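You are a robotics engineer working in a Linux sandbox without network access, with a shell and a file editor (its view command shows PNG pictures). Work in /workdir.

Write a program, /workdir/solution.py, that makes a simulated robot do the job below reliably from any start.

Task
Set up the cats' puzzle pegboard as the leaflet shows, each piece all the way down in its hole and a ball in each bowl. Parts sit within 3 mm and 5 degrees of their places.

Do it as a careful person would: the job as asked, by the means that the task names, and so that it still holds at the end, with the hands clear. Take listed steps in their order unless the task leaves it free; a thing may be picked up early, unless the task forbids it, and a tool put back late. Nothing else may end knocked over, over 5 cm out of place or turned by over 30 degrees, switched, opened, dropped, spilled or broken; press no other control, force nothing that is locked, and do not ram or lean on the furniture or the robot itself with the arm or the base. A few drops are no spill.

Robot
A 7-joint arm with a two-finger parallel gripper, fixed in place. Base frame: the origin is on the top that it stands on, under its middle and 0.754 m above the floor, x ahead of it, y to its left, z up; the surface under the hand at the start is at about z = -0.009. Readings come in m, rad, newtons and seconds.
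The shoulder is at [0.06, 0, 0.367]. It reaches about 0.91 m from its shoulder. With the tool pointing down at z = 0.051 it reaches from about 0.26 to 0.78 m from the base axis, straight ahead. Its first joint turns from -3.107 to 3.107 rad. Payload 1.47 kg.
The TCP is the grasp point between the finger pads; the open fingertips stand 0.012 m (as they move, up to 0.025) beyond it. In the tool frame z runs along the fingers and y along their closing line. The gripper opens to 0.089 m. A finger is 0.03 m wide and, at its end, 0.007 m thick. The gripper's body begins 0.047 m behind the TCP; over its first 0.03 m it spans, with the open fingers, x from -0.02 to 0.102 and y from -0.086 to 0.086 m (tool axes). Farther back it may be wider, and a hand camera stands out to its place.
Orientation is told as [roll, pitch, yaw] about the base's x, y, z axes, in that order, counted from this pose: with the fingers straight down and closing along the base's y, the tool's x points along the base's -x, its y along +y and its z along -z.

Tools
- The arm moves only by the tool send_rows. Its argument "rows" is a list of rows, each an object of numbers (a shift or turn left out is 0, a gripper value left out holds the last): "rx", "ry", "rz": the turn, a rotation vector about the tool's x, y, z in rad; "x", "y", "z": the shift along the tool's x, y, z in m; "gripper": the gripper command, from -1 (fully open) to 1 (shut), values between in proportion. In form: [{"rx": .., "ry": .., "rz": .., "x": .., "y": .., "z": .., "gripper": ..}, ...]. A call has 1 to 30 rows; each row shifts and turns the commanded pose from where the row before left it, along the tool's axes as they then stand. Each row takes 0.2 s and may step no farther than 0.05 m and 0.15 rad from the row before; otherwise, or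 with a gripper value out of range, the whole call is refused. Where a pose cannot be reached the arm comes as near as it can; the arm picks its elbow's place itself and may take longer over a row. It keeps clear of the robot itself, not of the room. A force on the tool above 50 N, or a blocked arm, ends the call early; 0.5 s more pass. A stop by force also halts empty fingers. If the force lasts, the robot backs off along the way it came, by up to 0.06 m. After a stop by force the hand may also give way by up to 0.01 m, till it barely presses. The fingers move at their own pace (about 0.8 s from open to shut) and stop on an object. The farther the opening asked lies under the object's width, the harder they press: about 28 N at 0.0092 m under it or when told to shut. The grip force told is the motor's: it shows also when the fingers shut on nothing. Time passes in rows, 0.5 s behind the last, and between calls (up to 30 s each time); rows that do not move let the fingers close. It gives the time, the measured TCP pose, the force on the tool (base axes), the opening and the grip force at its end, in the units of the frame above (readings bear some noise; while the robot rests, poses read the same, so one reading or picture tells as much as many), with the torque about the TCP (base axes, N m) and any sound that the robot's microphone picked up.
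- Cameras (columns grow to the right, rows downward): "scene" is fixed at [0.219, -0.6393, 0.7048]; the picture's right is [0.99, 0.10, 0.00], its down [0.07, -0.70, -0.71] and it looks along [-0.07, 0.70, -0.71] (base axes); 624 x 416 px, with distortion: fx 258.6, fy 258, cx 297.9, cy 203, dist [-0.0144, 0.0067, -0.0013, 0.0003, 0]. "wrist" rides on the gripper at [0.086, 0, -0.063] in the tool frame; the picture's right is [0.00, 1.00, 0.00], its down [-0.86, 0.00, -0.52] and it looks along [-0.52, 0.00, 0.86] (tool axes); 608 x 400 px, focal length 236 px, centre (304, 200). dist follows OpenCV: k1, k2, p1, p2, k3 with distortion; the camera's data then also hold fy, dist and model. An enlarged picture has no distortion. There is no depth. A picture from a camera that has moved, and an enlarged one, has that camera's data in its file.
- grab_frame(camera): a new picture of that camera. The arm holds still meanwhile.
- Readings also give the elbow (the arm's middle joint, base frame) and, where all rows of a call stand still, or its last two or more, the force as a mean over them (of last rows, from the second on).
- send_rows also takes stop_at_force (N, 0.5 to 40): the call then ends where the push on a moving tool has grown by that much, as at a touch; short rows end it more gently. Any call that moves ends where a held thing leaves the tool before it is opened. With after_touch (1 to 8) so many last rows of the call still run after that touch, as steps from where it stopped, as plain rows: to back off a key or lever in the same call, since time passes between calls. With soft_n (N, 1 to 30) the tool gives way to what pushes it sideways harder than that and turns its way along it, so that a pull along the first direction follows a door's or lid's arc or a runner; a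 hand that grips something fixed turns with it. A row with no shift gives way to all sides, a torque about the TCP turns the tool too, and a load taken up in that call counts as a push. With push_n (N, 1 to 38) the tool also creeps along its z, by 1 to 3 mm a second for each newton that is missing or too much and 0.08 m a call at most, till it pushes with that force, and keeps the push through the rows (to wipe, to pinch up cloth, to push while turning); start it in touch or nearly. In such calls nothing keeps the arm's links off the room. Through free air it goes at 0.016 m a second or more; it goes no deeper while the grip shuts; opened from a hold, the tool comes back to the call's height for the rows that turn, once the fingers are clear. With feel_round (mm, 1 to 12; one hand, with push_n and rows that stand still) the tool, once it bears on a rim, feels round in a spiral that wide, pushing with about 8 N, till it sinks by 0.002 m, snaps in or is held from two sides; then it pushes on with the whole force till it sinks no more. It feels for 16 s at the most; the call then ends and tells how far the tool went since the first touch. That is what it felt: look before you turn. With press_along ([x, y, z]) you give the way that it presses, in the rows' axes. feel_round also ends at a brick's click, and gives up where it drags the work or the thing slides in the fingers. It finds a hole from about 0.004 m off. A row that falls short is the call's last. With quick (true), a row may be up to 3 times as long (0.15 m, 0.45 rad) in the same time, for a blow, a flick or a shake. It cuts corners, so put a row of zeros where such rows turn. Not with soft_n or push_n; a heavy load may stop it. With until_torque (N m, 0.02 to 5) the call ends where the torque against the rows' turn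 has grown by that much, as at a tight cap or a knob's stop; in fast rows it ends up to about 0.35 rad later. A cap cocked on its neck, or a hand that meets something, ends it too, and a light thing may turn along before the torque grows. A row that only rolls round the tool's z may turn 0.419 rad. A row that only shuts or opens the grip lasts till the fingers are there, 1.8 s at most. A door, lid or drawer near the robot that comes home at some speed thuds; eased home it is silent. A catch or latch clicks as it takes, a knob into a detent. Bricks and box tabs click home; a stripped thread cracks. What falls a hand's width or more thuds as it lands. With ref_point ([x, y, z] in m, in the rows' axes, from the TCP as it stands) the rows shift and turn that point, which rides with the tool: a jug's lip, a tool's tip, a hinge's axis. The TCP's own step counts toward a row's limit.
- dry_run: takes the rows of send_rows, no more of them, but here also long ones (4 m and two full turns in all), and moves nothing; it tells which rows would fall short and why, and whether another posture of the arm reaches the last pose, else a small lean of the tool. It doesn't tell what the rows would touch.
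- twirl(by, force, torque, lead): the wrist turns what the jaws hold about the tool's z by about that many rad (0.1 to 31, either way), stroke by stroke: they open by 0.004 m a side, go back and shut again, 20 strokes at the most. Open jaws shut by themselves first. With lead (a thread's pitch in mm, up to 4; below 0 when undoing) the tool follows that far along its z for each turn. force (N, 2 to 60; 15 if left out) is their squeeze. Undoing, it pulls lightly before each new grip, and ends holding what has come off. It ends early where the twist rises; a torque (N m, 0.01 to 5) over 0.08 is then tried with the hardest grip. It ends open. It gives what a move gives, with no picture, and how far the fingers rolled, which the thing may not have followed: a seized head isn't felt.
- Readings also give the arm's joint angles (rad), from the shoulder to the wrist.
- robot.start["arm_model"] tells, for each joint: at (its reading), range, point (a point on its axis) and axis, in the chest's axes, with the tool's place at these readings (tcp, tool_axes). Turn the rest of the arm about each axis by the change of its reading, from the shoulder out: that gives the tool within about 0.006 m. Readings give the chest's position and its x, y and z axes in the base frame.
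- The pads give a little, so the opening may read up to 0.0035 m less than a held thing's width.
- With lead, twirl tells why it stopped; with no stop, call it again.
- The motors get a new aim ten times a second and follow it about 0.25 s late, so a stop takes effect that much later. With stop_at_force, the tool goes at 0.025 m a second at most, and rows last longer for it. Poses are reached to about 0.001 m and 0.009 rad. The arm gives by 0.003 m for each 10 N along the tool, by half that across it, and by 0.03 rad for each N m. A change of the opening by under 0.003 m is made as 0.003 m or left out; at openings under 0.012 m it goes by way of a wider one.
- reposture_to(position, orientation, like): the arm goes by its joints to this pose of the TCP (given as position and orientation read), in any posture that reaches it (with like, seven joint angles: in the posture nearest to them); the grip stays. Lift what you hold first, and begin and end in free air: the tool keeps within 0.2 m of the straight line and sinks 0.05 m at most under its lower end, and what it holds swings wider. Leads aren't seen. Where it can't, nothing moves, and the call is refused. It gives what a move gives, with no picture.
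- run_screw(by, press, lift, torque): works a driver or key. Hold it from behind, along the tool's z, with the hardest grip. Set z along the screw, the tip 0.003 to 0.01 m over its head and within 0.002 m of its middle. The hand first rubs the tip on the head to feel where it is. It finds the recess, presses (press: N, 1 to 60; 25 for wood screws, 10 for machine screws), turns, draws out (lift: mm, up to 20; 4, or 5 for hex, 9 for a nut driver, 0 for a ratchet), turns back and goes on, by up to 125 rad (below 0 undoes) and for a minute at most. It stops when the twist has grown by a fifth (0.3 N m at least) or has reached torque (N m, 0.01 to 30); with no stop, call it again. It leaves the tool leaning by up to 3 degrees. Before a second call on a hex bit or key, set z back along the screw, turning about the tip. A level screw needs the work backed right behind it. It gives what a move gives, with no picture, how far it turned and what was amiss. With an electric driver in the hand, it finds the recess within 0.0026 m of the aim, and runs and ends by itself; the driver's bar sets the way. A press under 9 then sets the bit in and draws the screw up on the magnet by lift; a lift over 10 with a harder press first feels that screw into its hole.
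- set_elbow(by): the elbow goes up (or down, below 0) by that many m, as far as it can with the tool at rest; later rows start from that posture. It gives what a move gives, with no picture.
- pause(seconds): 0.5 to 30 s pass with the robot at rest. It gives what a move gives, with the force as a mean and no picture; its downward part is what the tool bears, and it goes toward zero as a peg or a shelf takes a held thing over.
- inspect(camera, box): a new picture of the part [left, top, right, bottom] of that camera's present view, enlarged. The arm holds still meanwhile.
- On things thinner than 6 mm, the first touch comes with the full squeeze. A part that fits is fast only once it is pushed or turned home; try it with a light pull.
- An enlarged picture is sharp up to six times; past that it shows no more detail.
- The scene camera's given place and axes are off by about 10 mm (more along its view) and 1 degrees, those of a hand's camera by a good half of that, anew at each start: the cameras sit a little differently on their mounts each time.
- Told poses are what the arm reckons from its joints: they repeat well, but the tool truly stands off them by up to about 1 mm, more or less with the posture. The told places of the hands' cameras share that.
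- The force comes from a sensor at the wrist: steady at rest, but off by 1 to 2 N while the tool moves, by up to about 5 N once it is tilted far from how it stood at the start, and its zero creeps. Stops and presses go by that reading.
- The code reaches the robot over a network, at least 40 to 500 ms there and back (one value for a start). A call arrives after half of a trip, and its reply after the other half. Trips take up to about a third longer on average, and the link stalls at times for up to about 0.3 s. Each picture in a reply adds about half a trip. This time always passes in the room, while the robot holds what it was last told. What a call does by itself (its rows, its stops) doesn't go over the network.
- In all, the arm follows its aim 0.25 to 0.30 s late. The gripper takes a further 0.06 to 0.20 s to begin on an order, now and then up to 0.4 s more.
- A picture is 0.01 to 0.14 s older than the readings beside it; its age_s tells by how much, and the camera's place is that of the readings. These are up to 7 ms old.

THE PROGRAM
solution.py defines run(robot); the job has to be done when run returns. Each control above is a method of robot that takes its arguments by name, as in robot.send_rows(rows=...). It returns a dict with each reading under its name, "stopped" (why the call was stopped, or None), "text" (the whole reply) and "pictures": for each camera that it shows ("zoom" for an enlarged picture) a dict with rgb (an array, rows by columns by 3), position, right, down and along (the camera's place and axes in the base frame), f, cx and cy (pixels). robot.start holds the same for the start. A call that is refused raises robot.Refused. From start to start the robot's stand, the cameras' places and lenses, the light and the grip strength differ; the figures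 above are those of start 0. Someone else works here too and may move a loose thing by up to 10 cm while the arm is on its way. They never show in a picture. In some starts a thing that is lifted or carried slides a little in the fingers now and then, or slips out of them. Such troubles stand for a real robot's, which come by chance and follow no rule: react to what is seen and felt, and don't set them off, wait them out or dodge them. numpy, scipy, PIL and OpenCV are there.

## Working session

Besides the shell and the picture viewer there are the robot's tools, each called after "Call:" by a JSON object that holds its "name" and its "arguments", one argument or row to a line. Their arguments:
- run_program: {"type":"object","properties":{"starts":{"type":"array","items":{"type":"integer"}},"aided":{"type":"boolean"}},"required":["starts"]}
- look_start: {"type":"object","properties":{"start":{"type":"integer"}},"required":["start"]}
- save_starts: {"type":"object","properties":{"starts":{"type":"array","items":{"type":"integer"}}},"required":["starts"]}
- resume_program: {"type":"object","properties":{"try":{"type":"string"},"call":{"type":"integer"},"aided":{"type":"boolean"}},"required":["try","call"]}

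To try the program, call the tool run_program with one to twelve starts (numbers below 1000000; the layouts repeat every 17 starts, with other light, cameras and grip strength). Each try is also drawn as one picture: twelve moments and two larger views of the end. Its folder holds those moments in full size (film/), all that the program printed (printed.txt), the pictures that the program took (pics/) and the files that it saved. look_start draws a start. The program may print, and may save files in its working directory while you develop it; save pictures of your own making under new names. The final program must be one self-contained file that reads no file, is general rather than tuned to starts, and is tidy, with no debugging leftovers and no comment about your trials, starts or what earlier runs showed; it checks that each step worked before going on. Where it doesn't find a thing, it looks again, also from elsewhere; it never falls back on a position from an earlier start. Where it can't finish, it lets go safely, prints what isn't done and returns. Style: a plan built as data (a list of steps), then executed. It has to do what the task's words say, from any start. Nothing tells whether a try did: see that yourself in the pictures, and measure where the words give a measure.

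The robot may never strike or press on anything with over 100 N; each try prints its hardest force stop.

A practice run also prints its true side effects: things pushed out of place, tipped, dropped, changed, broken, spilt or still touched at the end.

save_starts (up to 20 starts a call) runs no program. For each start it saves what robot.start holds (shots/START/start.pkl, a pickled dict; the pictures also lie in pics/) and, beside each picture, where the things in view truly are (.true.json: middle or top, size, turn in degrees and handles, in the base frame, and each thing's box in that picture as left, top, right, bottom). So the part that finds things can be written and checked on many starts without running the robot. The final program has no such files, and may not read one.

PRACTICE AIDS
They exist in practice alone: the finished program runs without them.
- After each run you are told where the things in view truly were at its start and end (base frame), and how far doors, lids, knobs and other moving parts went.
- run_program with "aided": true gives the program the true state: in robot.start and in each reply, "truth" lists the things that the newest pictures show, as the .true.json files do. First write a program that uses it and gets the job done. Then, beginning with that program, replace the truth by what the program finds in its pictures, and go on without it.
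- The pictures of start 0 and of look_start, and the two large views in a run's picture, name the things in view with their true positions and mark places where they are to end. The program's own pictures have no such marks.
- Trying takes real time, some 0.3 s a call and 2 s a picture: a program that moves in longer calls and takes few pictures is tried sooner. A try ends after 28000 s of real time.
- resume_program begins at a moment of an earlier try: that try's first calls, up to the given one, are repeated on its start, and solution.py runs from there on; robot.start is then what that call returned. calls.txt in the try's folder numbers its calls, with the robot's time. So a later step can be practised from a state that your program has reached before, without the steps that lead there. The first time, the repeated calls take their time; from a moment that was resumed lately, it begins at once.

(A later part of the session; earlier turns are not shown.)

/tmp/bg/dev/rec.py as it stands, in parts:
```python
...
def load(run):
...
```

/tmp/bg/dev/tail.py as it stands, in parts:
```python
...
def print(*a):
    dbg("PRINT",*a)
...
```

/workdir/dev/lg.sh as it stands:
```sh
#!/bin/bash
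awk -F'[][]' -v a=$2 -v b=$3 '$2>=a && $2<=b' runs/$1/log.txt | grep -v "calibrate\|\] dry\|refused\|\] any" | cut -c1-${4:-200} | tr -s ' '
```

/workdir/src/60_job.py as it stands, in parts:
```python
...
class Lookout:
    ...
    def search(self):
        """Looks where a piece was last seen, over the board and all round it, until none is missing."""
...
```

```bash
cd /workdir && dev/lg.sh 034_start319 20 189 130 | grep -v "gripped\|>>\|sight\| at "; for n in 306 362; do grep -B1 -A1 "rests" runs/034_start$n/log.txt | python -c "
import sys,re
L=sys.stdin.read().split('\n')
for i,l in enumerate(L):
    if 'rests' in l and max(abs(float(x)) for x in re.findall(r'-?\d+\.\d*',l)[:3])>1.5: print(L[i-1][:130]); print(l)
"; done
```

```text
[68] leaflet 16 473.304
[112] found tall cone [1. 0.98 0.95 0.94] | err [-0.6 0.6 0.5] tilt 0/0
[113] transfer wavy rib cost [0.38 0.02 0.04] pick [ 0.18 0.42 0.05 -0.14 0.1 0.97] drop [ 0.07 0.16 0.06 -0.15 0.08 1.08
[118] measure wavy rib 0.93 [0.9 0.4 0. ] 0.001 h 0.5 | err [-0.1 0. 1.1] tilt 0/0
[137] measure wavy rib 0.92 [ 0.3 -0.8 0. ] 0.001 h 0.0 | err [-0.4 -0.5 0.1] tilt 0/0
[137] rests [ 0.2 -0.4 0. ] board [ 0.1 -0.3 -0. ]
[138] transfer wavy rib cost [0.38 0.05 0.01] pick [-1.29 0.44 0.05 0.11 0.13 -0.7 ] drop [-0.5 0.22 0.06 -0.01 0.17 0.09
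[143] measure wavy rib 0.92 [-0.6 -0.4 0. ] 0.0 h 0.6 | err [-0.9 0.6 1.1] tilt 0/0
[158] measure wavy rib 0.91 [-2.4 0.8 -2.5] 0.003 h -2.5 | err [-3.4 0.7 -2.4] tilt 0/0
[158] rests [-2.3 1. -2.5] board [-0.1 -0.2 -0. ]
[159] transfer wavy rib cost [0.29 0.01 0.01] pick [-0.51 0.22 0.05 0. -0. 0.05] drop [-0.5 0.22 0.05 0. 0. 0.05
[164] measure wavy rib 0.91 [ 1.8 -0.8 2.5] 0.001 h -2.0 | err [-1.5 0. 0.1] tilt 0/0
[181] measure wavy rib 0.91 [-0.1 -0. 0. ] 0.008 h -1.1 | err [-1.1 -0.2 0.1] tilt 0/0
[181] rests [-0.1 -0. 0. ] board [ 0. 0. -0.]
[182] transfer wavy rib cost [0.29 0.02 0.02] pick [-0.51 0.21 0.05 -0. -0. 0.04] drop [-0.51 0.25 0.05 -0. -0. 0.05
[187] measure wavy rib 0.91 [ 0.3 -0.1 -0. ] 0.001 h -0.6 | err [-0.8 -0.3 0.1] tilt 0/0
[98] measure wavy rib 0.93 [-1.7  2.1 -2.6] 0.008 h -2.6 | err [-1.3  1.4 -4.9] tilt 0/0
[98] rests [-1.6  1.3 -2.3] board [-0.1  0.8 -0.3]
[96] measure wavy rib 0.95 [-2.4  2.8  0. ] 0.054 h -0.1 | err [ 1.  -0.5 -0.1] tilt 0/0
[96] rests [ 2.3 -2.1  0. ] board [-3.7  2.5  0. ]
```

```bash
cd /workdir && cat > dev/feelstat.py <<'E'
import pickle,glob,sys,re,numpy as np
from scipy.spatial.transform import Rotation as Ro
np.set_printoptions(suppress=True,precision=2,linewidth=200)
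rows=[]
for run in [r for p in sys.argv[1:] for r in sorted(glob.glob(f'runs/{p}_*'))]:
    try: s,R=pickle.load(open(run+'/rec.pkl','rb'))
    except Exception: continue
    prev=s
    for i,(n,k,r) in enumerate(R):
        if n not in('send_rows','reposture_to','set_elbow') or not isinstance(r,dict): continue
        if k.get('feel_round'):
            d=(np.array(r['position'])-prev['position'])*1e3; rot=(Ro.from_euler('xyz',r['orientation'])*Ro.from_euler('xyz',prev['orientation']).inv()).magnitude()
            rad=np.hypot(r['position'][0]-.06,r['position'][1])
            why=re.search(r'\(row \d+: ([^)]*)',r['text'])
            rows.append((np.hypot(*d[:2]),run[5:],i+1,k['feel_round'],round(rad,2),d.round(1),round(rot,3),round(r['finger_gap'],3),round(r['time_s']-prev['time_s']),np.array(prev['joint angles']),(np.array(r['joint angles'])-prev['joint angles'])[[0,2,4,6]],why[1][:90] if why else ''))
        prev=r
print(len(rows),'feels; with a shortfall',sum(bool(r[-1]) for r in rows), 'lateral pct',np.percentile([r[0] for r in rows],[50,75,90,95]))
for r in sorted(rows,key=lambda r:-r[0]-100*r[6])[:16]: print(*r[1:])
E
python dev/feelstat.py 025 032 034; cat dev/insstat.py
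```

```text
219 feels; with a shortfall 3 lateral pct [0.91 1.3  1.8  2.31]
034_start362 140 2 0.17 [ -7.3  24.3 -19.2] 0.163 0.04 12 [-0.95 -0.14  0.04  3.12 -0.8   0.24 -0.79] [ 0.01 -0.04  0.25 -0.35] 
032_start10 90 2 0.21 [-7.9 10.3 -8.7] 0.055 0.04 5 [-0.36 -0.01 -0.56  3.09 -0.08  0.07  0.66] [-0.11  0.02 -0.49  0.41] 
034_start366 196 4 0.19 [ 3.9 -1.7 -3.5] 0.088 0.04 13 [ 0.99 -0.27 -2.21  2.88 -2.72 -0.    0.54] [ 0.09 -0.05  0.11  0.01] the arm would meet the robot's body; short by 0.0 m and 0.0 rad
025_start170 228 2 0.17 [ 0.9  5.5 -8.7] 0.073 0.04 12 [-0.51  0.    0.13  2.92 -0.54  0.72  2.35] [ 0.05  0.01 -0.07  0.12] 
034_start366 122 2 0.19 [ -2.3   0.1 -14.1] 0.1 0.04 10 [ 0.39 -0.35 -1.63  3.08 -1.43  0.34 -0.79] [ 0.38 -0.29  0.16 -0.04] 
034_start366 192 4 0.19 [ 5.4  2.5 -9.1] 0.062 0.04 22 [ 0.24 -0.4  -1.69  3.1  -1.92  0.28 -0.49] [ 0.13 -0.1  -0.2   0.21] 
025_start172 129 2 0.31 [ -2.4   2.4 -11.6] 0.05 0.04 18 [-0.85  0.43 -0.1   2.32  0.54  1.04  0.25] [-0.    0.    0.03 -0.08] 
034_start366 76 2 0.25 [ -0.8  -1.3 -11.9] 0.066 0.018 4 [-0.09  0.16 -0.09  2.85  0.24  0.3   0.07] [-0.07  0.1   0.11 -0.1 ] 
025_start175 188 2 0.18 [  1.   -3.  -18.5] 0.039 0.017 9 [ 1.24  0.12 -0.97  3.1  -1.2  -0.11 -0.1 ] [ 0.05  0.01  0.09 -0.06] 
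034_start366 212 2 0.19 [-0.5  1.8 -5.7] 0.049 0.028 9 [ 0.3   0.18 -0.67  2.82 -0.25  0.7   2.09] [ 0.01  0.01 -0.02  0.  ] 
034_start362 179 2 0.19 [ -1.8   0.6 -14.5] 0.048 0.04 9 [-0.91 -0.14 -0.12  3.12 -0.88  0.25 -0.83] [-0.07  0.02 -0.47  0.43] 
032_start173 164 2 0.17 [ -1.7   0.4 -16. ] 0.048 0.04 9 [ 0.03 -0.36 -1.15  3.14 -0.63  0.41 -2.01] [ 0.31 -0.27  0.22 -0.19] 
034_start203 160 2 0.2 [  0.5   5.3 -12.3] 0.012 0.04 12 [-0.51 -0.13 -0.68  3.13 -0.1   0.16 -2.08] [ 0.51 -0.22  0.77 -0.47] the arm can't take that pose from this posture; short by 0.0 m and 0.0 rad
034_start368 201 2 0.23 [ -1.7   1.  -12.3] 0.044 0.018 9 [ 0.12  0.09 -0.49  2.97  0.21  0.2  -0.46] [-0.19  0.29  0.32 -0.23] 
034_start366 184 2 0.18 [-4.1  1.1 -4.4] 0.017 0.04 10 [ 0.23 -0.45 -1.47  3.1  -1.4   0.44 -0.81] [ 0.03 -0.03  0.    0.02] 
034_start202 145 2 0.2 [ -1.9  -0.3 -15.2] 0.039 0.04 14 [-0.98 -0.07  0.02  3.08 -0.95  0.21 -0.66] [-0.04 -0.08 -0.53  0.42] 
"""insstat.py globs : insertions with a leaning tool, by the camera's slant; and poor sights"""
import glob,re,sys,numpy as np
sys.path[:0]=['.']
import solution as S
out=[];poor=[];n=0
for f in sorted(x for g in sys.argv[1:] for x in glob.glob(f'runs/{g}*/log.txt')):
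    cur=None
    for l in open(f):
        m=re.match(r'\[(\d+)\] transfer (\w+ \w+) .*drop \[(.*)\]',l)
        if m:
            t=S.from_polar(*np.array(m[3].split(),float)); cam=S.unit(S.apply(t,(0,0,.025))-S.apply(t,S.CAMERA_MOUNT[:3,3]))
            cur=[round(float(np.degrees(np.arccos(-cam[2])))),round(float(np.degrees(np.arccos(-t[2,2])))),m[2],f[5:-8],m[1],[]]; out.append(cur)
        m=re.match(r'\[(\d+)\]    at \[(.*?)\]',l)
        if m and cur and (not cur[5] or cur[5][-1][0]!=m[1]): cur[5].append((m[1],*np.array(m[2].split(),float)[2:]))
        m=re.match(r'\[(\d+)\] sight .*\] ([\d.]+) \| err \[(.*)\] tilt (.*)',l)
        if m:
            n+=1; e=np.linalg.norm(np.array(m[3].split(),float))
            if float(m[2])<.8 or e>4: poor.append((float(m[2]),round(float(e),1),cur[2][:9],f[5:-8].replace('start',''),m[1]))
for o in sorted(out):
    if o[5] and (o[1]>22 or len(o[5])>3) and 'tunnel' not in o[2]: print(*o[:5],'short',o[5][0][-1],[round(h[1]) for h in o[5]][:9])
print(n,len(poor),sorted(poor)[::-1][:45])
```

```bash
cd /workdir && wc -l src/*.py dev/tail.py && cat mk.sh && cat src/10_models.py src/20_arm.py
```

```text
   362 src/10_models.py
   155 src/20_arm.py
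   232 src/30_board.py
   236 src/40_pieces.py
   113 src/45_leaflet.py
   186 src/50_plan.py
   376 src/55_grasp.py
   584 src/60_job.py
    47 dev/tail.py
  2291 total
#!/bin/sh
cd /workdir; cat src/*.py "$@" dev/tail.py > solution.py
"""Sets up the cats' puzzle pegboard as its leaflet shows.

The hand camera is calibrated on the board's holes and then reads the leaflet's plan view.
That gives a list of steps, each a set of places to fill. Every piece is found by its colour
and outline, measured again in the fingers, eased into its hole by touch and checked by sight.
Poses are 4 x 4 matrices in the base frame; lengths are in metres.
"""
import itertools
from collections import Counter
from dataclasses import dataclass, field, replace
from functools import cached_property, lru_cache
from operator import itemgetter

import cv2
import numpy as np
from scipy.ndimage import map_coordinates
from scipy.optimize import least_squares
from scipy.spatial import ConvexHull
from scipy.spatial.transform import Rotation

# ---------------------------------------------------------------- geometry

MM = 0.001
X, Y, Z = np.eye(3)
norm = np.linalg.norm
score_of = itemgetter(0)


def turn(vector):
    return cv2.Rodrigues(np.array(vector, float))[0]


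def turn_vector(rotation):
    return Rotation.from_matrix(rotation).as_rotvec()


def turn_between(a, b):
    """The smallest turn, as a vector, that takes the unit vector a to the unit vector b."""
    axis = np.cross(a, b)
    if norm(axis) < 1e-9:
        return np.zeros(3) if a @ b > 0 else np.pi * unit(np.cross(a, a + X + 2 * Y))
    return unit(axis) * np.arctan2(norm(axis), a @ b)


def unit(vector):
    return vector / max(norm(vector), 1e-12)


def wrap(angle):
    return (angle + np.pi) % (2 * np.pi) - np.pi


def frame(position=(0, 0, 0), rotation=np.eye(3)):
    pose = np.eye(4)
    pose[:3, :3], pose[:3, 3] = rotation, position
    return pose


def inverse(pose):
    return frame(-pose[:3, :3].T @ pose[:3, 3], pose[:3, :3].T)


def apply(pose, points):
    return (pose[:3, :3] @ np.transpose(points)).T + pose[:3, 3]


def shifted(pose, shift):
    return frame(pose[:3, 3] + shift, pose[:3, :3])


def nudged(pose, change):
    """The pose shifted and turned along its own axes by six numbers."""
    return pose @ frame(change[:3], turn(change[3:6]))


def apart(a, b):
    """Distance and angle between two poses."""
    return norm(a[:3, 3] - b[:3, 3]), norm(turn_vector(a[:3, :3].T @ b[:3, :3]))


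def box(xs, ys, zs):
    return np.array(list(itertools.product(xs, ys, zs)), float)


def box_distance(points, low, high):
    beyond = np.maximum(np.asarray(low) - points, points - np.asarray(high))
    return norm(np.maximum(beyond, 0), axis=-1) + np.minimum(beyond.max(axis=-1), 0)


def lathe(profile, x=0.0, sides=32):
    """Corners of a round convex part, from (radius, height) pairs in millimetres."""
    angles = np.arange(sides) * 2 * np.pi / sides
    return MM * np.array([(x + r * np.cos(a), r * np.sin(a), z) for r, z in profile for a in angles])


def faces(corners):
    """The planes that bound a convex part, as outward normal and offset."""
    return np.unique(ConvexHull(corners).equations.round(5), axis=0)


def pierced(planes, start, ends):
    """Which of the lines from one start to these ends pass through a convex part."""
    a, b = planes[:, :3] @ start + planes[:, 3], ends @ planes[:, :3].T + planes[:, 3]
    crossing = a / np.where(a == b, 1e-12, a - b)
    return np.where(a >= b, crossing, 0).max(axis=1, initial=0) < np.where(a < b, crossing, 1).min(axis=1, initial=1)


def surface_points(corners, spacing):
    """Points spread over the surface of a convex part."""
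    points = [corners]
    for a, b, c in corners[ConvexHull(corners).simplices]:
        n = int(max(norm(b - a), norm(c - a), norm(c - b)) / spacing) + 1
        i, j = np.nonzero(np.add.outer(np.arange(n + 1), np.arange(n + 1)) <= n)
        points.append(a + np.outer(i / n, b - a) + np.outer(j / n, c - a))
    points = np.vstack(points)
    points = points[np.argsort(-norm(points - corners.mean(axis=0), axis=1))]
    return points[np.unique(np.round(points / spacing), axis=0, return_index=True)[1]]


# ---------------------------------------------------------------- the kit

PITCH = 0.04
COLUMNS, ROWS = 8, 5
# The board's frame lies on its top, amid the holes, with y pointing away from the paw stripe.
HOLES = PITCH * box(np.arange(COLUMNS) - 3.5, np.arange(ROWS) - 2, [0])
BOARD_LOW, BOARD_HIGH = np.array([-0.17, -0.124, -0.016]), np.array([0.17, 0.11, 0.0])
MAT_LOW, MAT_HIGH = np.array([-0.41, -0.13, -0.024]), np.array([0.41, 0.21, -0.016])
STRIPE_Y = -0.111
ROUGH_LEVEL = 0.018
PEG_LENGTH = 0.012
BALL_RADIUS, BALL_IN_BOWL = 0.015, 0.031
PEG = [(4, 0), (5, 1), (5, 12)]
# The leaflet's frame is that of the board in its plan view.
PRINT_SCALE = 0.399
LEAFLET_LOW, LEAFLET_HIGH = (-0.345, -0.08, -0.3), (0.093, 0.243, 0.002)


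@dataclass(frozen=True)
class Colour:
    """A range of hue (degrees) and saturation, in a picture that is balanced on the cream board.

    Where the colour is deeper than wood, its range of hue lies higher by the drift.
    """
    hue: float
    tolerance: float
    palest: float
    deepest: float = 1.1
    drift: float = 0.0


CREAM = np.array([1.0, 0.97, 0.895])
ORANGE, YELLOW, RED = Colour(20, 6.5, 0.42, drift=5.5), Colour(49, 11.5, 0.52), Colour(3, 10, 0.5)
GREEN, TEAL, BLUE = Colour(106, 32, 0.24), Colour(170, 28, 0.22), Colour(220, 20, 0.18)
PURPLE, PINK = Colour(275, 25, 0.25), Colour(348, 21, 0.15, 0.56)


class Kind:
    """A sort of piece, made of convex parts. Its frame has z up and lies level with the peg's foot.

    The waist is the straight band that the fingers take: its width, lowest and highest level.
    The creases are its sharp edges, as lines through points.
    """

    def __init__(self, name, colour, painted, pegs=(0.0,), waist=None, unpainted=(), creases=()):
        self.name, self.colour, self.pegs, self.waist, self.creases = name, colour, pegs, waist, creases
        self.is_long = len(pegs) > 1
        self.painted = list(painted)
        self.parts = self.painted + list(unpainted)
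        self.corners = np.vstack(self.parts)
        self.low, self.high = self.corners.min(axis=0), self.corners.max(axis=0)
        self.middle = (self.low + self.high) / 2
        self.size = norm(self.corners - self.middle, axis=1).max()
        self.planes = [faces(part) for part in self.parts]

    @cached_property
    def points(self):
        points = np.vstack([surface_points(part, 0.005) for part in self.parts])
        return points[np.unique(np.round(points / 0.004), axis=0, return_index=True)[1]]

    @cached_property
    def core(self):
        """Points well inside the painted parts."""
        return np.vstack([0.7 * surface_points(part, 0.008) + 0.3 * part.mean(axis=0) for part in self.painted])

    @cached_property
    def rests(self):
        """The different poses in which the piece can lie on level ground."""
        volumes = [ConvexHull(part).volume for part in self.parts]
        weight = np.average([part.mean(axis=0) for part in self.parts], axis=0, weights=volumes)
        hull, rests = faces(self.corners), []
        for plane in hull[np.argsort(-hull @ np.r_[weight, 1])]:
            down = plane[:3]
            stable = (hull @ np.r_[weight - (plane @ np.r_[weight, 1]) * down, 1]).max() < 0.0003
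            if stable and all(abs(down[2] + rest[2, 2]) > 0.15 for rest in rests):
                rests.append(frame(-plane[3] * Z, turn(turn_between(unit(down), -Z))))
        return rests

    @cached_property
    def attitudes(self):
        """Poses near which the piece may be found: standing, lying or leaning on something."""
        if not self.pegs:
            return [frame(BALL_RADIUS * Z), frame(BALL_IN_BOWL * Z)]
        leans = [turn(tilt * X) for tilt in (0.7, 1.15, 2.0, 2.5)
                 if all(abs(np.arccos(np.clip(rest[2, 2], -1, 1)) - tilt) > 0.25 for rest in self.rests)]
        return [frame(-PEG_LENGTH / 2 * Z)] + self.rests + [frame(-min(self.corners @ lean[2]) * Z, lean) for lean in leans]

    def distance(self, points):
        """Least distance from points in the piece's frame to the piece; exact only close by."""
        rough = box_distance(points, self.low, self.high)
        near = points[rough < 0.012]
        if not len(near):
            return rough.min(initial=1.0)
        return min((near @ planes[:, :3].T + planes[:, 3]).max(axis=1).min() for planes in self.planes)


def long_kind(name, colour, sections):
    """A piece on two pegs, given by its four-cornered cross-sections in millimetres."""
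    sections = MM * np.array(sections)
    parts = [np.vstack(pair) for pair in zip(sections, sections[1:])] + [lathe(PEG, x, 16) for x in (-40, 40)]
    creases = [*sections.transpose(1, 0, 2), *sections[[0, -1]][:, [0, 1, 3, 2, 0]]]
    return Kind(name, colour, parts, pegs=(-PITCH, PITCH), creases=creases)


def rib_wave(x):
    return 0.004 * np.sin(2 * np.pi * x / PITCH)


def ring(radius, height):
    return lathe([(radius, height)] * 2)[:33]


TUNNEL = long_kind("arched tunnel", ORANGE, [
    [(a * np.cos(t), y, 12 + b * np.sin(t)) for a, b in ((46, 48), (34, 43)) for y in (-20, 20)]
    for t in np.linspace(0, np.pi, 17)])
RIB = long_kind("wavy rib", BLUE, [
    box([0.994 * x], rib_wave(x * MM) / MM + np.array([-5.8, 5.8]), (12, 39.6)) for x in range(-50, 51, 5)])
TALL_CONE, SHORT_CONE = (
    Kind(name, colour, [lathe([(10.9, 12), (10.9, 28), (7.55, top - 4), (5, top)]), lathe(PEG)],
         waist=(0.022, 0.012, 0.029), creases=[ring(5, top)])
    for name, colour, top in (("tall cone", GREEN, 68), ("short cone", YELLOW, 44)))
TOADSTOOL = Kind("toadstool peg", RED, [lathe([(19.75, 38), (19.75, 50), (14.8, 56), (6, 60)])],
                 waist=(0.040, 0.038, 0.050), unpainted=[lathe([(10, 12), (10, 38)]), lathe(PEG)])
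BOWL = Kind("paw bowl", TEAL, [lathe([(18, 15.5), (27, 30.5), (27, 45.4), (26.5, 46)]), lathe([(18, 12), (18, 15.5)]), lathe(PEG)],
            waist=(0.054, 0.030, 0.046), creases=[ring(24, 45.5)])
BALL = Kind("rattle ball", PINK, [lathe([(15 * np.sin(t), 15 * np.cos(t)) for t in np.linspace(0.1, np.pi - 0.1, 15)])],
            pegs=())
KINDS = (TUNNEL, RIB, TALL_CONE, SHORT_CONE, TOADSTOOL, BOWL, BALL)
COLLAR = Kind("collar", None, [lathe([(11, 0), (11, 12)], sides=16)])
BOARD = Kind("pegboard", None, [box(*zip(BOARD_LOW, BOARD_HIGH))])


@dataclass(eq=False)
class Piece:
    kind: Kind
    pose: np.ndarray
    failures: int = 0

    @property
    def middle(self):
        return apply(self.pose, self.kind.middle)

    @property
    def is_upright(self):
        return self.pose[2, 2] > 0.998

    def holds(self, point):
        return self.kind is BOWL and norm(apply(self.pose, BALL_IN_BOWL * Z) - point) < BALL_RADIUS


# ---------------------------------------------------------------- the robot's build

SHOULDER = np.array([0.06, 0.0, 0.367])
UPPER_ARM, FOREARM, WRIST_TO_TCP = np.array([0.0525, 0.293]), np.array([-0.0775, 0.3425]), (0.076, 0.2468)
PLATE_LOW, PLATE_HIGH = (-0.145, -0.125, 0.07), (0.137, 0.215, 0.102)
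POINTING_DOWN = np.diag([-1.0, 1.0, -1.0])
CAMERA_OUTWARD = np.diag([1.0, -1.0, -1.0])
CAMERA_MOUNT = frame((0.087, 0.0, -0.063), turn(-0.543 * Y) @ turn(np.pi / 2 * Z))
FULL_OPENING = 0.0888
PAD_HALF_WIDTH, PAD_LENGTH = 0.015, 0.036


def bearing_of(point):
    return np.arctan2(point[1], point[0] - SHOULDER[0])


def outward_of(pose):
    return turn(bearing_of(pose[:3, 3]) * Z) @ X


def fingertip(gap):
    """How far the fingertips stand beyond the TCP at this opening."""
    return np.sqrt(0.055 ** 2 - (gap / 2 - 0.009) ** 2) - 0.030


def finger_parts(gap):
    """Convex parts of both fingers in the tool frame; the two pads come first."""
    h, t = gap / 2, fingertip(gap)
    swing = np.arcsin((h - 0.009) / 0.055) + 0.466
    knuckle = (0.035 + 0.058 * np.sin(swing), -0.091 + 0.058 * np.cos(swing))
    outlines = [
        (0.0155, [(h, t), (h + 0.007, t), (h + 0.007, t - 0.042), (h, t - 0.042)]),
        (0.010, [(h + 0.007, t - 0.008), (h + 0.013, t - 0.008), (h + 0.013, t - 0.042), (h + 0.007, t - 0.042)]),
        (0.015, [(h + 0.004, t - 0.042), (h + 0.017, t - 0.039), (h + 0.034, t - 0.057), (0.035, -0.06), (0.016, -0.06)]),
        (0.008, [(h + 0.026, t - 0.054), knuckle, (0.05, -0.1), (0.035, -0.06)])]
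    return [np.array([(x, side * y, z) for x in (-half, half) for y, z in outline])
            for half, outline in outlines for side in (-1, 1)]


@lru_cache(maxsize=None)
def finger_faces(gap_mm):
    return [faces(part) for part in finger_parts(gap_mm * MM)]


@lru_cache(maxsize=None)
def housing_points():
    body = np.vstack([box((-x, x), (-y, y), [z]) for x, y, z in
                      ((0.02, 0.048, -0.047), (0.027, 0.053, -0.06), (0.038, 0.052, -0.15))])
    camera = apply(CAMERA_MOUNT, box((-0.018, 0.018), (-0.017, 0.017), (-0.028, 0.004)))
    bracket = np.vstack([box([x], (-0.007, 0.007), (z - 0.008, z + 0.008)) for x, z in ((0.03, -0.125), (0.09, -0.08))])
    parts = [body, bracket, box((-0.056, -0.03), (-0.016, 0.016), (-0.125, -0.078)),
             lathe([(42, -150), (46, -280)], sides=16)]
    return np.vstack([surface_points(part, 0.012) for part in parts] + [surface_points(camera, 0.007)])


@lru_cache(maxsize=None)
def hand_points(gap_mm, pads=True):
    """Surface points of the whole hand in the tool frame."""
    fingers = finger_parts(gap_mm * MM)[0 if pads else 2:]
    return np.vstack([surface_points(part, 0.006) for part in fingers] + [housing_points()])


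def posture(tool):
    """The arm's easiest way to hold this tool pose as (strain, wrist centre, last joint), or None."""
    last = np.linspace(-2.9, 2.9, 117)
    cos, sin = np.cos(last)[:, None], np.sin(last)[:, None]
    x, y, z, tcp = tool[:3].T
    bend_axis = -sin * x - cos * y
    wrist = tcp + WRIST_TO_TCP[0] * (sin * y - cos * x) - WRIST_TO_TCP[1] * z
    span = norm(wrist - SHOULDER, axis=1)
    ahead = (wrist - SHOULDER) / span[:, None]
    a, b = norm(UPPER_ARM), norm(FOREARM)
    droop = np.arccos(np.clip((span ** 2 + b * b - a * a) / (2 * span * b), -1, 1)) - np.arctan2(*FOREARM)
    along = np.sum(ahead * bend_axis, axis=1)
    across = bend_axis - along[:, None] * ahead
    length = np.maximum(norm(across, axis=1), 1e-9)
    across /= length[:, None]
    share = -along / np.tan(droop) / length
    below = share[:, None] * across + np.sqrt(np.maximum(1 - share ** 2, 0))[:, None] * np.cross(across, ahead)
    level = np.cross(Z, ahead)
    swivel = np.arccos(np.clip(np.sum(np.cross(ahead, below) * level, axis=1) / norm(level, axis=1), -1, 1))
    forearm = np.cos(droop)[:, None] * ahead + np.sin(droop)[:, None] * below
    bend = np.arctan2(np.sum(np.cross(forearm, z) * bend_axis, axis=1), forearm @ z)
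    possible = ((span > 0.142) & (span < a + b - 0.001) & (abs(share) < 1) & (swivel < 0.9)
                & (bend > -1.45) & (bend < 2.6) & (norm((wrist - SHOULDER)[:, :2], axis=1) > 0.11))
    if not possible.any():
        return None
    strain = (0.5 * swivel ** 2 + 15 * np.maximum(span - 0.625, 0) + 15 * np.maximum(0.17 - span, 0)
              + 0.5 * np.maximum(abs(last) - 2.0, 0) + 0.02 * abs(last))
    best = np.argmin(np.where(possible, strain, np.inf))
    return strain[best], wrist[best], last[best]


# ---------------------------------------------------------------- moving the arm

LADEN_PACE = 0.025, 0.11


class Setback(Exception):
    """Something did not go as planned; the message says what."""


def grip_command(gap):
    return float(np.clip(1 - 2 * gap / FULL_OPENING, -1, 1))


class Arm:
    """Moves the tool through poses and keeps track of the pose that is commanded."""

    def __init__(self, robot):
        self.robot = robot
        self.reading = robot.start
        self.goal = self.pose

    @property
    def pose(self):
        rotation = Rotation.from_euler("xyz", self.reading["orientation"]).as_matrix()
        return frame(self.reading["position"], rotation @ POINTING_DOWN)

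    @property
    def gap(self):
        return min(max(self.reading["finger_gap"], 0.0), FULL_OPENING)

    @property
    def hand(self):
        return hand_points(round(self.gap / MM))

    @property
    def force(self):
        return np.array(self.reading.get("mean force", self.reading["wrist_force"]))

    @property
    def is_wound_up(self):
        """Whether the shoulder's joints have drifted far against each other."""
        return abs(self.reading["joint angles"][2]) > 1.4

    def rows(self, poses, step, swing):
        """Rows that lead straight from pose to pose, each with the pose at its end."""
        rows, here = [], self.goal
        for pose in poses:
            shift, twist = pose[:3, 3] - here[:3, 3], turn_vector(here[:3, :3].T @ pose[:3, :3])
            count = int(max(norm(shift) / step, norm(twist) / swing)) + 1
            for _ in range(count):
                change = np.r_[here[:3, :3].T @ shift, twist] / count
                here = nudged(here, change)
                rows.append((dict(zip(("x", "y", "z", "rx", "ry", "rz"), change.tolist())), here))
        return rows

    def can_follow(self, poses, gap=None):
        rows = [row for row, _ in self.rows(poses, 1.0, 1.0)]
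        if len(rows) > 30:
            return self.can_follow(poses[::-2][::-1], gap)
        if gap is not None:
            rows[0]["gripper"] = grip_command(gap)
        try:
            text = self.robot.dry_run(rows=rows)["text"]
            if "fall short" in text: dbg("dry", len(rows), text)  #DBG
            return "fall short" not in text
        except self.robot.Refused as e:
            dbg("dry refused", e)  #DBG
            return False

    def follow(self, poses, step=0.04, swing=0.14, **options):
        """Goes through the poses; tells whether the last one was reached without a stop."""
        rows = self.rows(poses, step, swing)
        for first in range(0, len(rows), 30):
            batch = rows[first:first + 30]
            self.reading = self.robot.send_rows(rows=[row for row, _ in batch], **options)
            self.goal = batch[-1][1]
            distance, angle = apart(self.goal, self.pose)
            if self.reading["stopped"] or distance > 0.002 or angle > 0.02:
                self.goal = self.pose
            if self.reading["stopped"] or distance > 0.005 or angle > 0.04:
                if "as much as" not in str(self.reading["stopped"]): dbg("short", round(distance * 1000, 1), round(angle, 3), self.reading["stopped"])  #DBG
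                if "robot's body" in self.reading["text"]:
                    self.edge_out()
                return False
        return True

    def edge_out(self):
        """Moves a little away from the robot's body, close to which the arm will go no other way."""
        outward = shifted(self.goal, 0.004 * outward_of(self.goal))
        self.reading = self.robot.send_rows(rows=[row for row, _ in self.rows([outward], 0.002, 0.1)], stop_at_force=8)
        self.goal = self.pose

    def settle(self, pose, point=(0, 0, 0)):
        """Trims the command until a point of the tool stands about where this pose puts it."""
        for _ in range(3):
            miss = apply(pose, point) - apply(self.pose, point)
            twist = turn_vector(pose[:3, :3] @ self.pose[:3, :3].T)
            twist *= norm(twist) > 0.011
            if norm(miss * (1, 1, 0.5)) < 0.0008 and not twist.any():
                break
            rotation = turn(0.8 * twist) @ self.goal[:3, :3]
            self.follow([frame(apply(self.goal, point) + 0.8 * miss - rotation @ point, rotation)], 0.005, stop_at_force=6)

    def bear_down(self, rows, **options):
        self.reading = self.robot.send_rows(rows=rows, press_along=(self.goal[:3, :3].T @ -Z).tolist(), **options)
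        self.goal = self.pose

    def feel_down(self, scope):
        """Bears down lightly and feels round in a spiral so wide until the tool sinks."""
        self.bear_down([{"x": 0.0}] * 3, push_n=8, feel_round=round(scope / MM))

    def turn_in(self, pose):
        """Bears down lightly while the tool turns slowly to a pose."""
        self.bear_down([row for row, _ in self.rows([pose], 0.003, 0.016)][:30], push_n=6)

    def haul(self, shift):
        """Bears down lightly and drags a load along. The command runs ahead as far as the arm gives, then comes back."""
        start, sent = self.pose, np.zeros(3)
        for easing_off in (False, False, False, True):
            gone = (self.pose - start)[:3, 3] * (1, 1, 0)
            more = gone - sent if easing_off else shift - gone
            self.bear_down([row for row, _ in self.rows([shifted(self.goal, more)], 0.002, 0.1)], push_n=2, stop_at_force=30)
            sent += more
            dbg("haul", (sent / MM).round(1), ((self.pose - start)[:3, 3] / MM).round(1), self.force, self.reading["stopped"])  #DBG
            if self.reading["stopped"]:
                return

    def grip(self, gap):
        self.reading = self.robot.send_rows(rows=[{"gripper": grip_command(gap)}] + [{"x": 0.0}] * 3)

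    def open_to(self, gap):
        if abs(self.gap - gap) > 0.0015:
            self.grip(gap)

    def raise_elbow(self):
        try:
            self.reading = self.robot.set_elbow(by=0.2)
        except self.robot.Refused:
            return
        self.goal = self.pose

    def unwind(self, pose):
        """Goes by the joints to a pose in free air, with the elbow up and the wrist untwisted."""
        like = [float(bearing_of(pose[:3, 3])), -0.4, 0.0, 2.5, 0.0, 1.0, float(posture(pose)[2])]
        orientation = Rotation.from_matrix(pose[:3, :3] @ POINTING_DOWN).as_euler("xyz")
        try:
            self.reading = self.robot.reposture_to(position=pose[:3, 3].tolist(), orientation=orientation.tolist(), like=like)
        except self.robot.Refused as e:
            dbg("unwind refused", e)  #DBG
            return False
        arrived = apart(pose, self.pose)[0] < 0.005
        self.goal = pose if arrived else self.pose
        return arrived
```

```bash
cd /workdir && cat src/50_plan.py
```

```text
# ---------------------------------------------------------------- room to move

ABOVE_ALL = 0.27


@dataclass
class World:
    """What is known of the table: the board on its mat, the leaflet's stand, the pieces and their collars."""
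    board: np.ndarray
    leaflet: np.ndarray = None
    pieces: list = field(default_factory=list)
    collars: list = field(default_factory=list)
    first_board: np.ndarray = None

    @property
    def mat(self):
        return self.board[2, 3] + BOARD_LOW[2]

    @property
    def home(self):
        """The board's pose before it was moved, which is the mat's frame too."""
        return self.board if self.first_board is None else self.first_board

    @property
    def grounds(self):
        return (self.board, BOARD_LOW, BOARD_HIGH), (self.home, MAT_LOW, MAT_HIGH)

    def without(self, piece):
        return replace(self, pieces=[other for other in self.pieces if other is not piece])

    def including(self, piece):
        return replace(self, pieces=self.without(piece).pieces + [piece])

    def solids(self):
        return self.pieces + self.collars + [Piece(BOARD, self.board)]

    def ground_under(self, point):
        tops = [high[2] for pose, low, high in self.grounds if box_distance(apply(inverse(pose), point)[:2], low[:2], high[:2]) < 0]
        return self.board[2, 3] + max(tops, default=MAT_LOW[2])

    def is_on_board(self, piece):
        return self.ground_under(piece.middle) > self.mat

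    def move_board(self, pose):
        """Notes that the board has slid to a pose, with the pieces on it."""
        board = slid_to(self.board, pose)
        for piece in filter(self.is_on_board, self.pieces):
            piece.pose = board @ inverse(self.board) @ piece.pose
        self.first_board, self.board = self.home, board

    def is_vacant(self, point, kind):
        """Whether no piece of this kind is known to have its middle about there."""
        return all(norm(piece.middle - point) > 0.015 for piece in self.pieces if piece.kind is kind)

    def at_rest(self, kind, pose, eye):
        """Takes out what one picture judges poorly: a piece that all but stands or touches the ground does so."""
        middle = apply(pose, kind.middle)
        heights = [self.height_over_ground(apply(pose, kind.corners))]
        if kind.pegs and Piece(kind, pose).is_upright:
            pose = frame(middle, turn(turn_between(pose[:3, 2], Z))) @ shifted(pose, -middle)
            heights = [pose[2, 3] - self.ground_under(middle) + depth for depth in (0, PEG_LENGTH)]
        height = min(heights, key=abs)
        LAST[0] = height  #DBG
        return shifted(pose, -height * (middle - eye) / (middle - eye)[2]) if abs(height) < 0.0025 else pose

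    def is_open_table(self, point, eye):
        """Whether a point lies near the board and is not a drawing on the leaflet as seen from the eye."""
        eye, ends = apply(inverse(self.leaflet), eye), apply(inverse(self.leaflet), [point])
        return norm(point - self.board[:3, 3]) < 0.7 and not pierced(faces(box(*zip(LEAFLET_LOW, LEAFLET_HIGH))), eye, ends)[0]

    def height_over_ground(self, points):
        lowest = points[:, 2].min()
        points = points[points[:, 2] < lowest + 0.03]
        return min(lowest - self.board[2, 3] - MAT_LOW[2],
                   *(box_distance(apply(inverse(pose), points), low, high).min() for pose, low, high in self.grounds))

    def clearance(self, points, ignore=()):
        """Least distance from the points to the pieces, the leaflet and the robot's stand."""
        least = min(box_distance(points, PLATE_LOW, PLATE_HIGH).min(),
                    norm(points[:, :2] - SHOULDER[:2], axis=1).min() - 0.066)
        if self.leaflet is None:
            least = min(least, points[:, 2].min() - self.mat - ABOVE_ALL)
        else:
            least = min(least, box_distance(apply(inverse(self.leaflet), points), LEAFLET_LOW, LEAFLET_HIGH).min())
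        pieces = [piece for piece in self.pieces + self.collars if piece not in ignore]
        feet = np.reshape([piece.pose[:3, 3] for piece in pieces], (-1, 3))
        for piece in itertools.compress(pieces, box_distance(feet, points.min(axis=0), points.max(axis=0)) < 0.085):
            near = points[np.sum((points - piece.middle) ** 2, axis=1) < (piece.kind.size + 0.02) ** 2]
            if len(near):
                least = min(least, piece.kind.distance(apply(inverse(piece.pose), near)))
        return least

    def room(self, tool, points, ignore=()):
        """Least distance from points in the tool frame to anything."""
        return min(self.height_over_ground(apply(tool, points)), self.clearance(apply(tool, points), ignore))

    def is_free(self, tool, points, margin, ignore=()):
        """Whether the arm reaches this pose and keeps the points (tool frame) and its wrist clear."""
        held = posture(tool)
        if held is None:
            return False
        points = apply(tool, np.vstack([points, apply(inverse(tool), held[1]) + WRIST_HOUSING]))
        return self.height_over_ground(points) > min(margin, 0.004) and self.clearance(points, ignore) > margin


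WRIST_HOUSING = lathe([(65 * np.sin(t), 65 * np.cos(t)) for t in np.linspace(0.2, np.pi - 0.2, 8)], sides=14)


def polar(tool):
    """A tool pose as bearing, radius and height about the first joint, then lean (two numbers) and spin."""
    x, y = tool[:2, 3] - SHOULDER[:2]
    bearing = np.arctan2(y, x)
    rotation = turn(-bearing * Z) @ tool[:3, :3]
    lean = turn_between(-Z, rotation[:, 2])
    upright = turn(-lean) @ rotation
    spin = np.arctan2(upright[1, 0], upright[0, 0])
    held = posture(tool)
    if held is not None:
        spin = wrap(spin + held[2]) - held[2]
    return np.array([bearing, np.hypot(x, y), tool[2, 3], lean[0], lean[1], spin])


def from_polar(bearing, radius, height, lean_x=0.0, lean_y=0.0, spin=0.0):
    position = (SHOULDER[0] + radius * np.cos(bearing), radius * np.sin(bearing), height)
    return frame(position, turn(bearing * Z) @ turn((lean_x, lean_y, 0)) @ turn(spin * Z) @ CAMERA_OUTWARD)


def climb(world, tool, rise, points, ignore=(), directions=(Z,)):
    """The pose so much higher that the hand reaches in a straight line, if need be slanting outward; or None."""
    if rise <= 0:
        return tool
    margin = min(0.0015, world.room(tool, points, ignore) - 0.0005)
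    outward = outward_of(tool)
    for direction in [*directions, Z + 0.4 * outward, Z + outward, Z + 2 * outward, Z + 4 * outward]:
        shift = direction * rise / direction[2]
        shares = np.linspace(1, 0, int(norm(shift) / 0.015) + 2, endpoint=False) ** 1.5
        if all(world.is_free(shifted(tool, share * shift), points, margin, ignore) for share in shares):
            return shifted(tool, shift)
    return None


def sweeps(world, start, end, points, ignore):
    """Free ways from pose to pose, straight or bent round the robot's stand."""
    a, b = polar(start), polar(end)
    count = int(max(1.15 * apart(start, end)[0] / 0.035, (abs(b[0] + b[5] - a[0] - a[5]) + norm((b - a)[3:5])) / 0.13)) + 1
    for arc in (0.5, 1.0, 1.6, 0.0, 2.5):
        way = []
        for share in np.arange(1, count) / count:
            pose = from_polar(*(a + share * (b - a)))
            straight = start[:3, 3] + share * (end[:3, 3] - start[:3, 3])
            pose[:3, 3] = straight + arc * (pose[:3, 3] - straight)
            from_ends = min(norm((pose - start)[:3, 3]), norm((pose - end)[:3, 3]))
            if not world.is_free(pose, points, min(0.014, 0.002 + 0.15 * from_ends), ignore):
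                break
            way.append(pose)
        else:
            yield way


def routes(world, start, end, points, ignore=()):
    """Free ways up, across and down again for the hand and its load, the lower ones first."""
    for lift in (0.015, 0.03, 0.045, 0.06, 0.08, 0.11, 0.15, 0.22, 0):
        floor = min(start[2, 3], end[2, 3]) + lift
        first, last = (climb(world, pose, floor - pose[2, 3], points, ignore) for pose in (start, end))
        for way in [] if first is None or last is None else sweeps(world, first, last, points, ignore):
            yield [first] * (first is not start) + way + [last] * (last is not end) + [end]


def viewpoints(world, target, distance, direction=-Z, spin=0.0):
    """Free tool poses from which the hand camera sees a point, nearest to the wanted line of sight first."""
    bearing = bearing_of(target)
    options = []
    slants = [np.zeros(3)] + [s * turn((bearing + k * np.pi / 4) * Z) @ Y for s in (0.25, 0.5, 0.8) for k in range(8)]
    for slant, twist, off_axis, scale in itertools.product(slants, (0, -0.5, 0.5, -1.1, 1.1), (0.1, 0.35), (1, 1.3)):
        sight = turn(slant) @ direction
        in_tool = CAMERA_MOUNT[:3, :3] @ turn(off_axis * X) @ Z
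        rotation = turn((bearing + spin + twist) * Z) @ CAMERA_OUTWARD
        rotation = turn(turn_between(-Z, sight)) @ turn(turn_between(rotation @ in_tool, -Z)) @ rotation
        pose = frame(target - scale * distance * sight - rotation @ CAMERA_MOUNT[:3, 3], rotation)
        options.append((2 * norm(slant) + 0.4 * abs(twist) + off_axis + 1.5 * scale, pose))
    for _, pose in sorted(options, key=lambda option: option[0]):
        held = posture(pose)
        if held and held[0] < 0.4 and pose[2, 3] > world.mat + 0.08 and world.is_free(pose, hand_points(89), 0.018):
            yield pose
```

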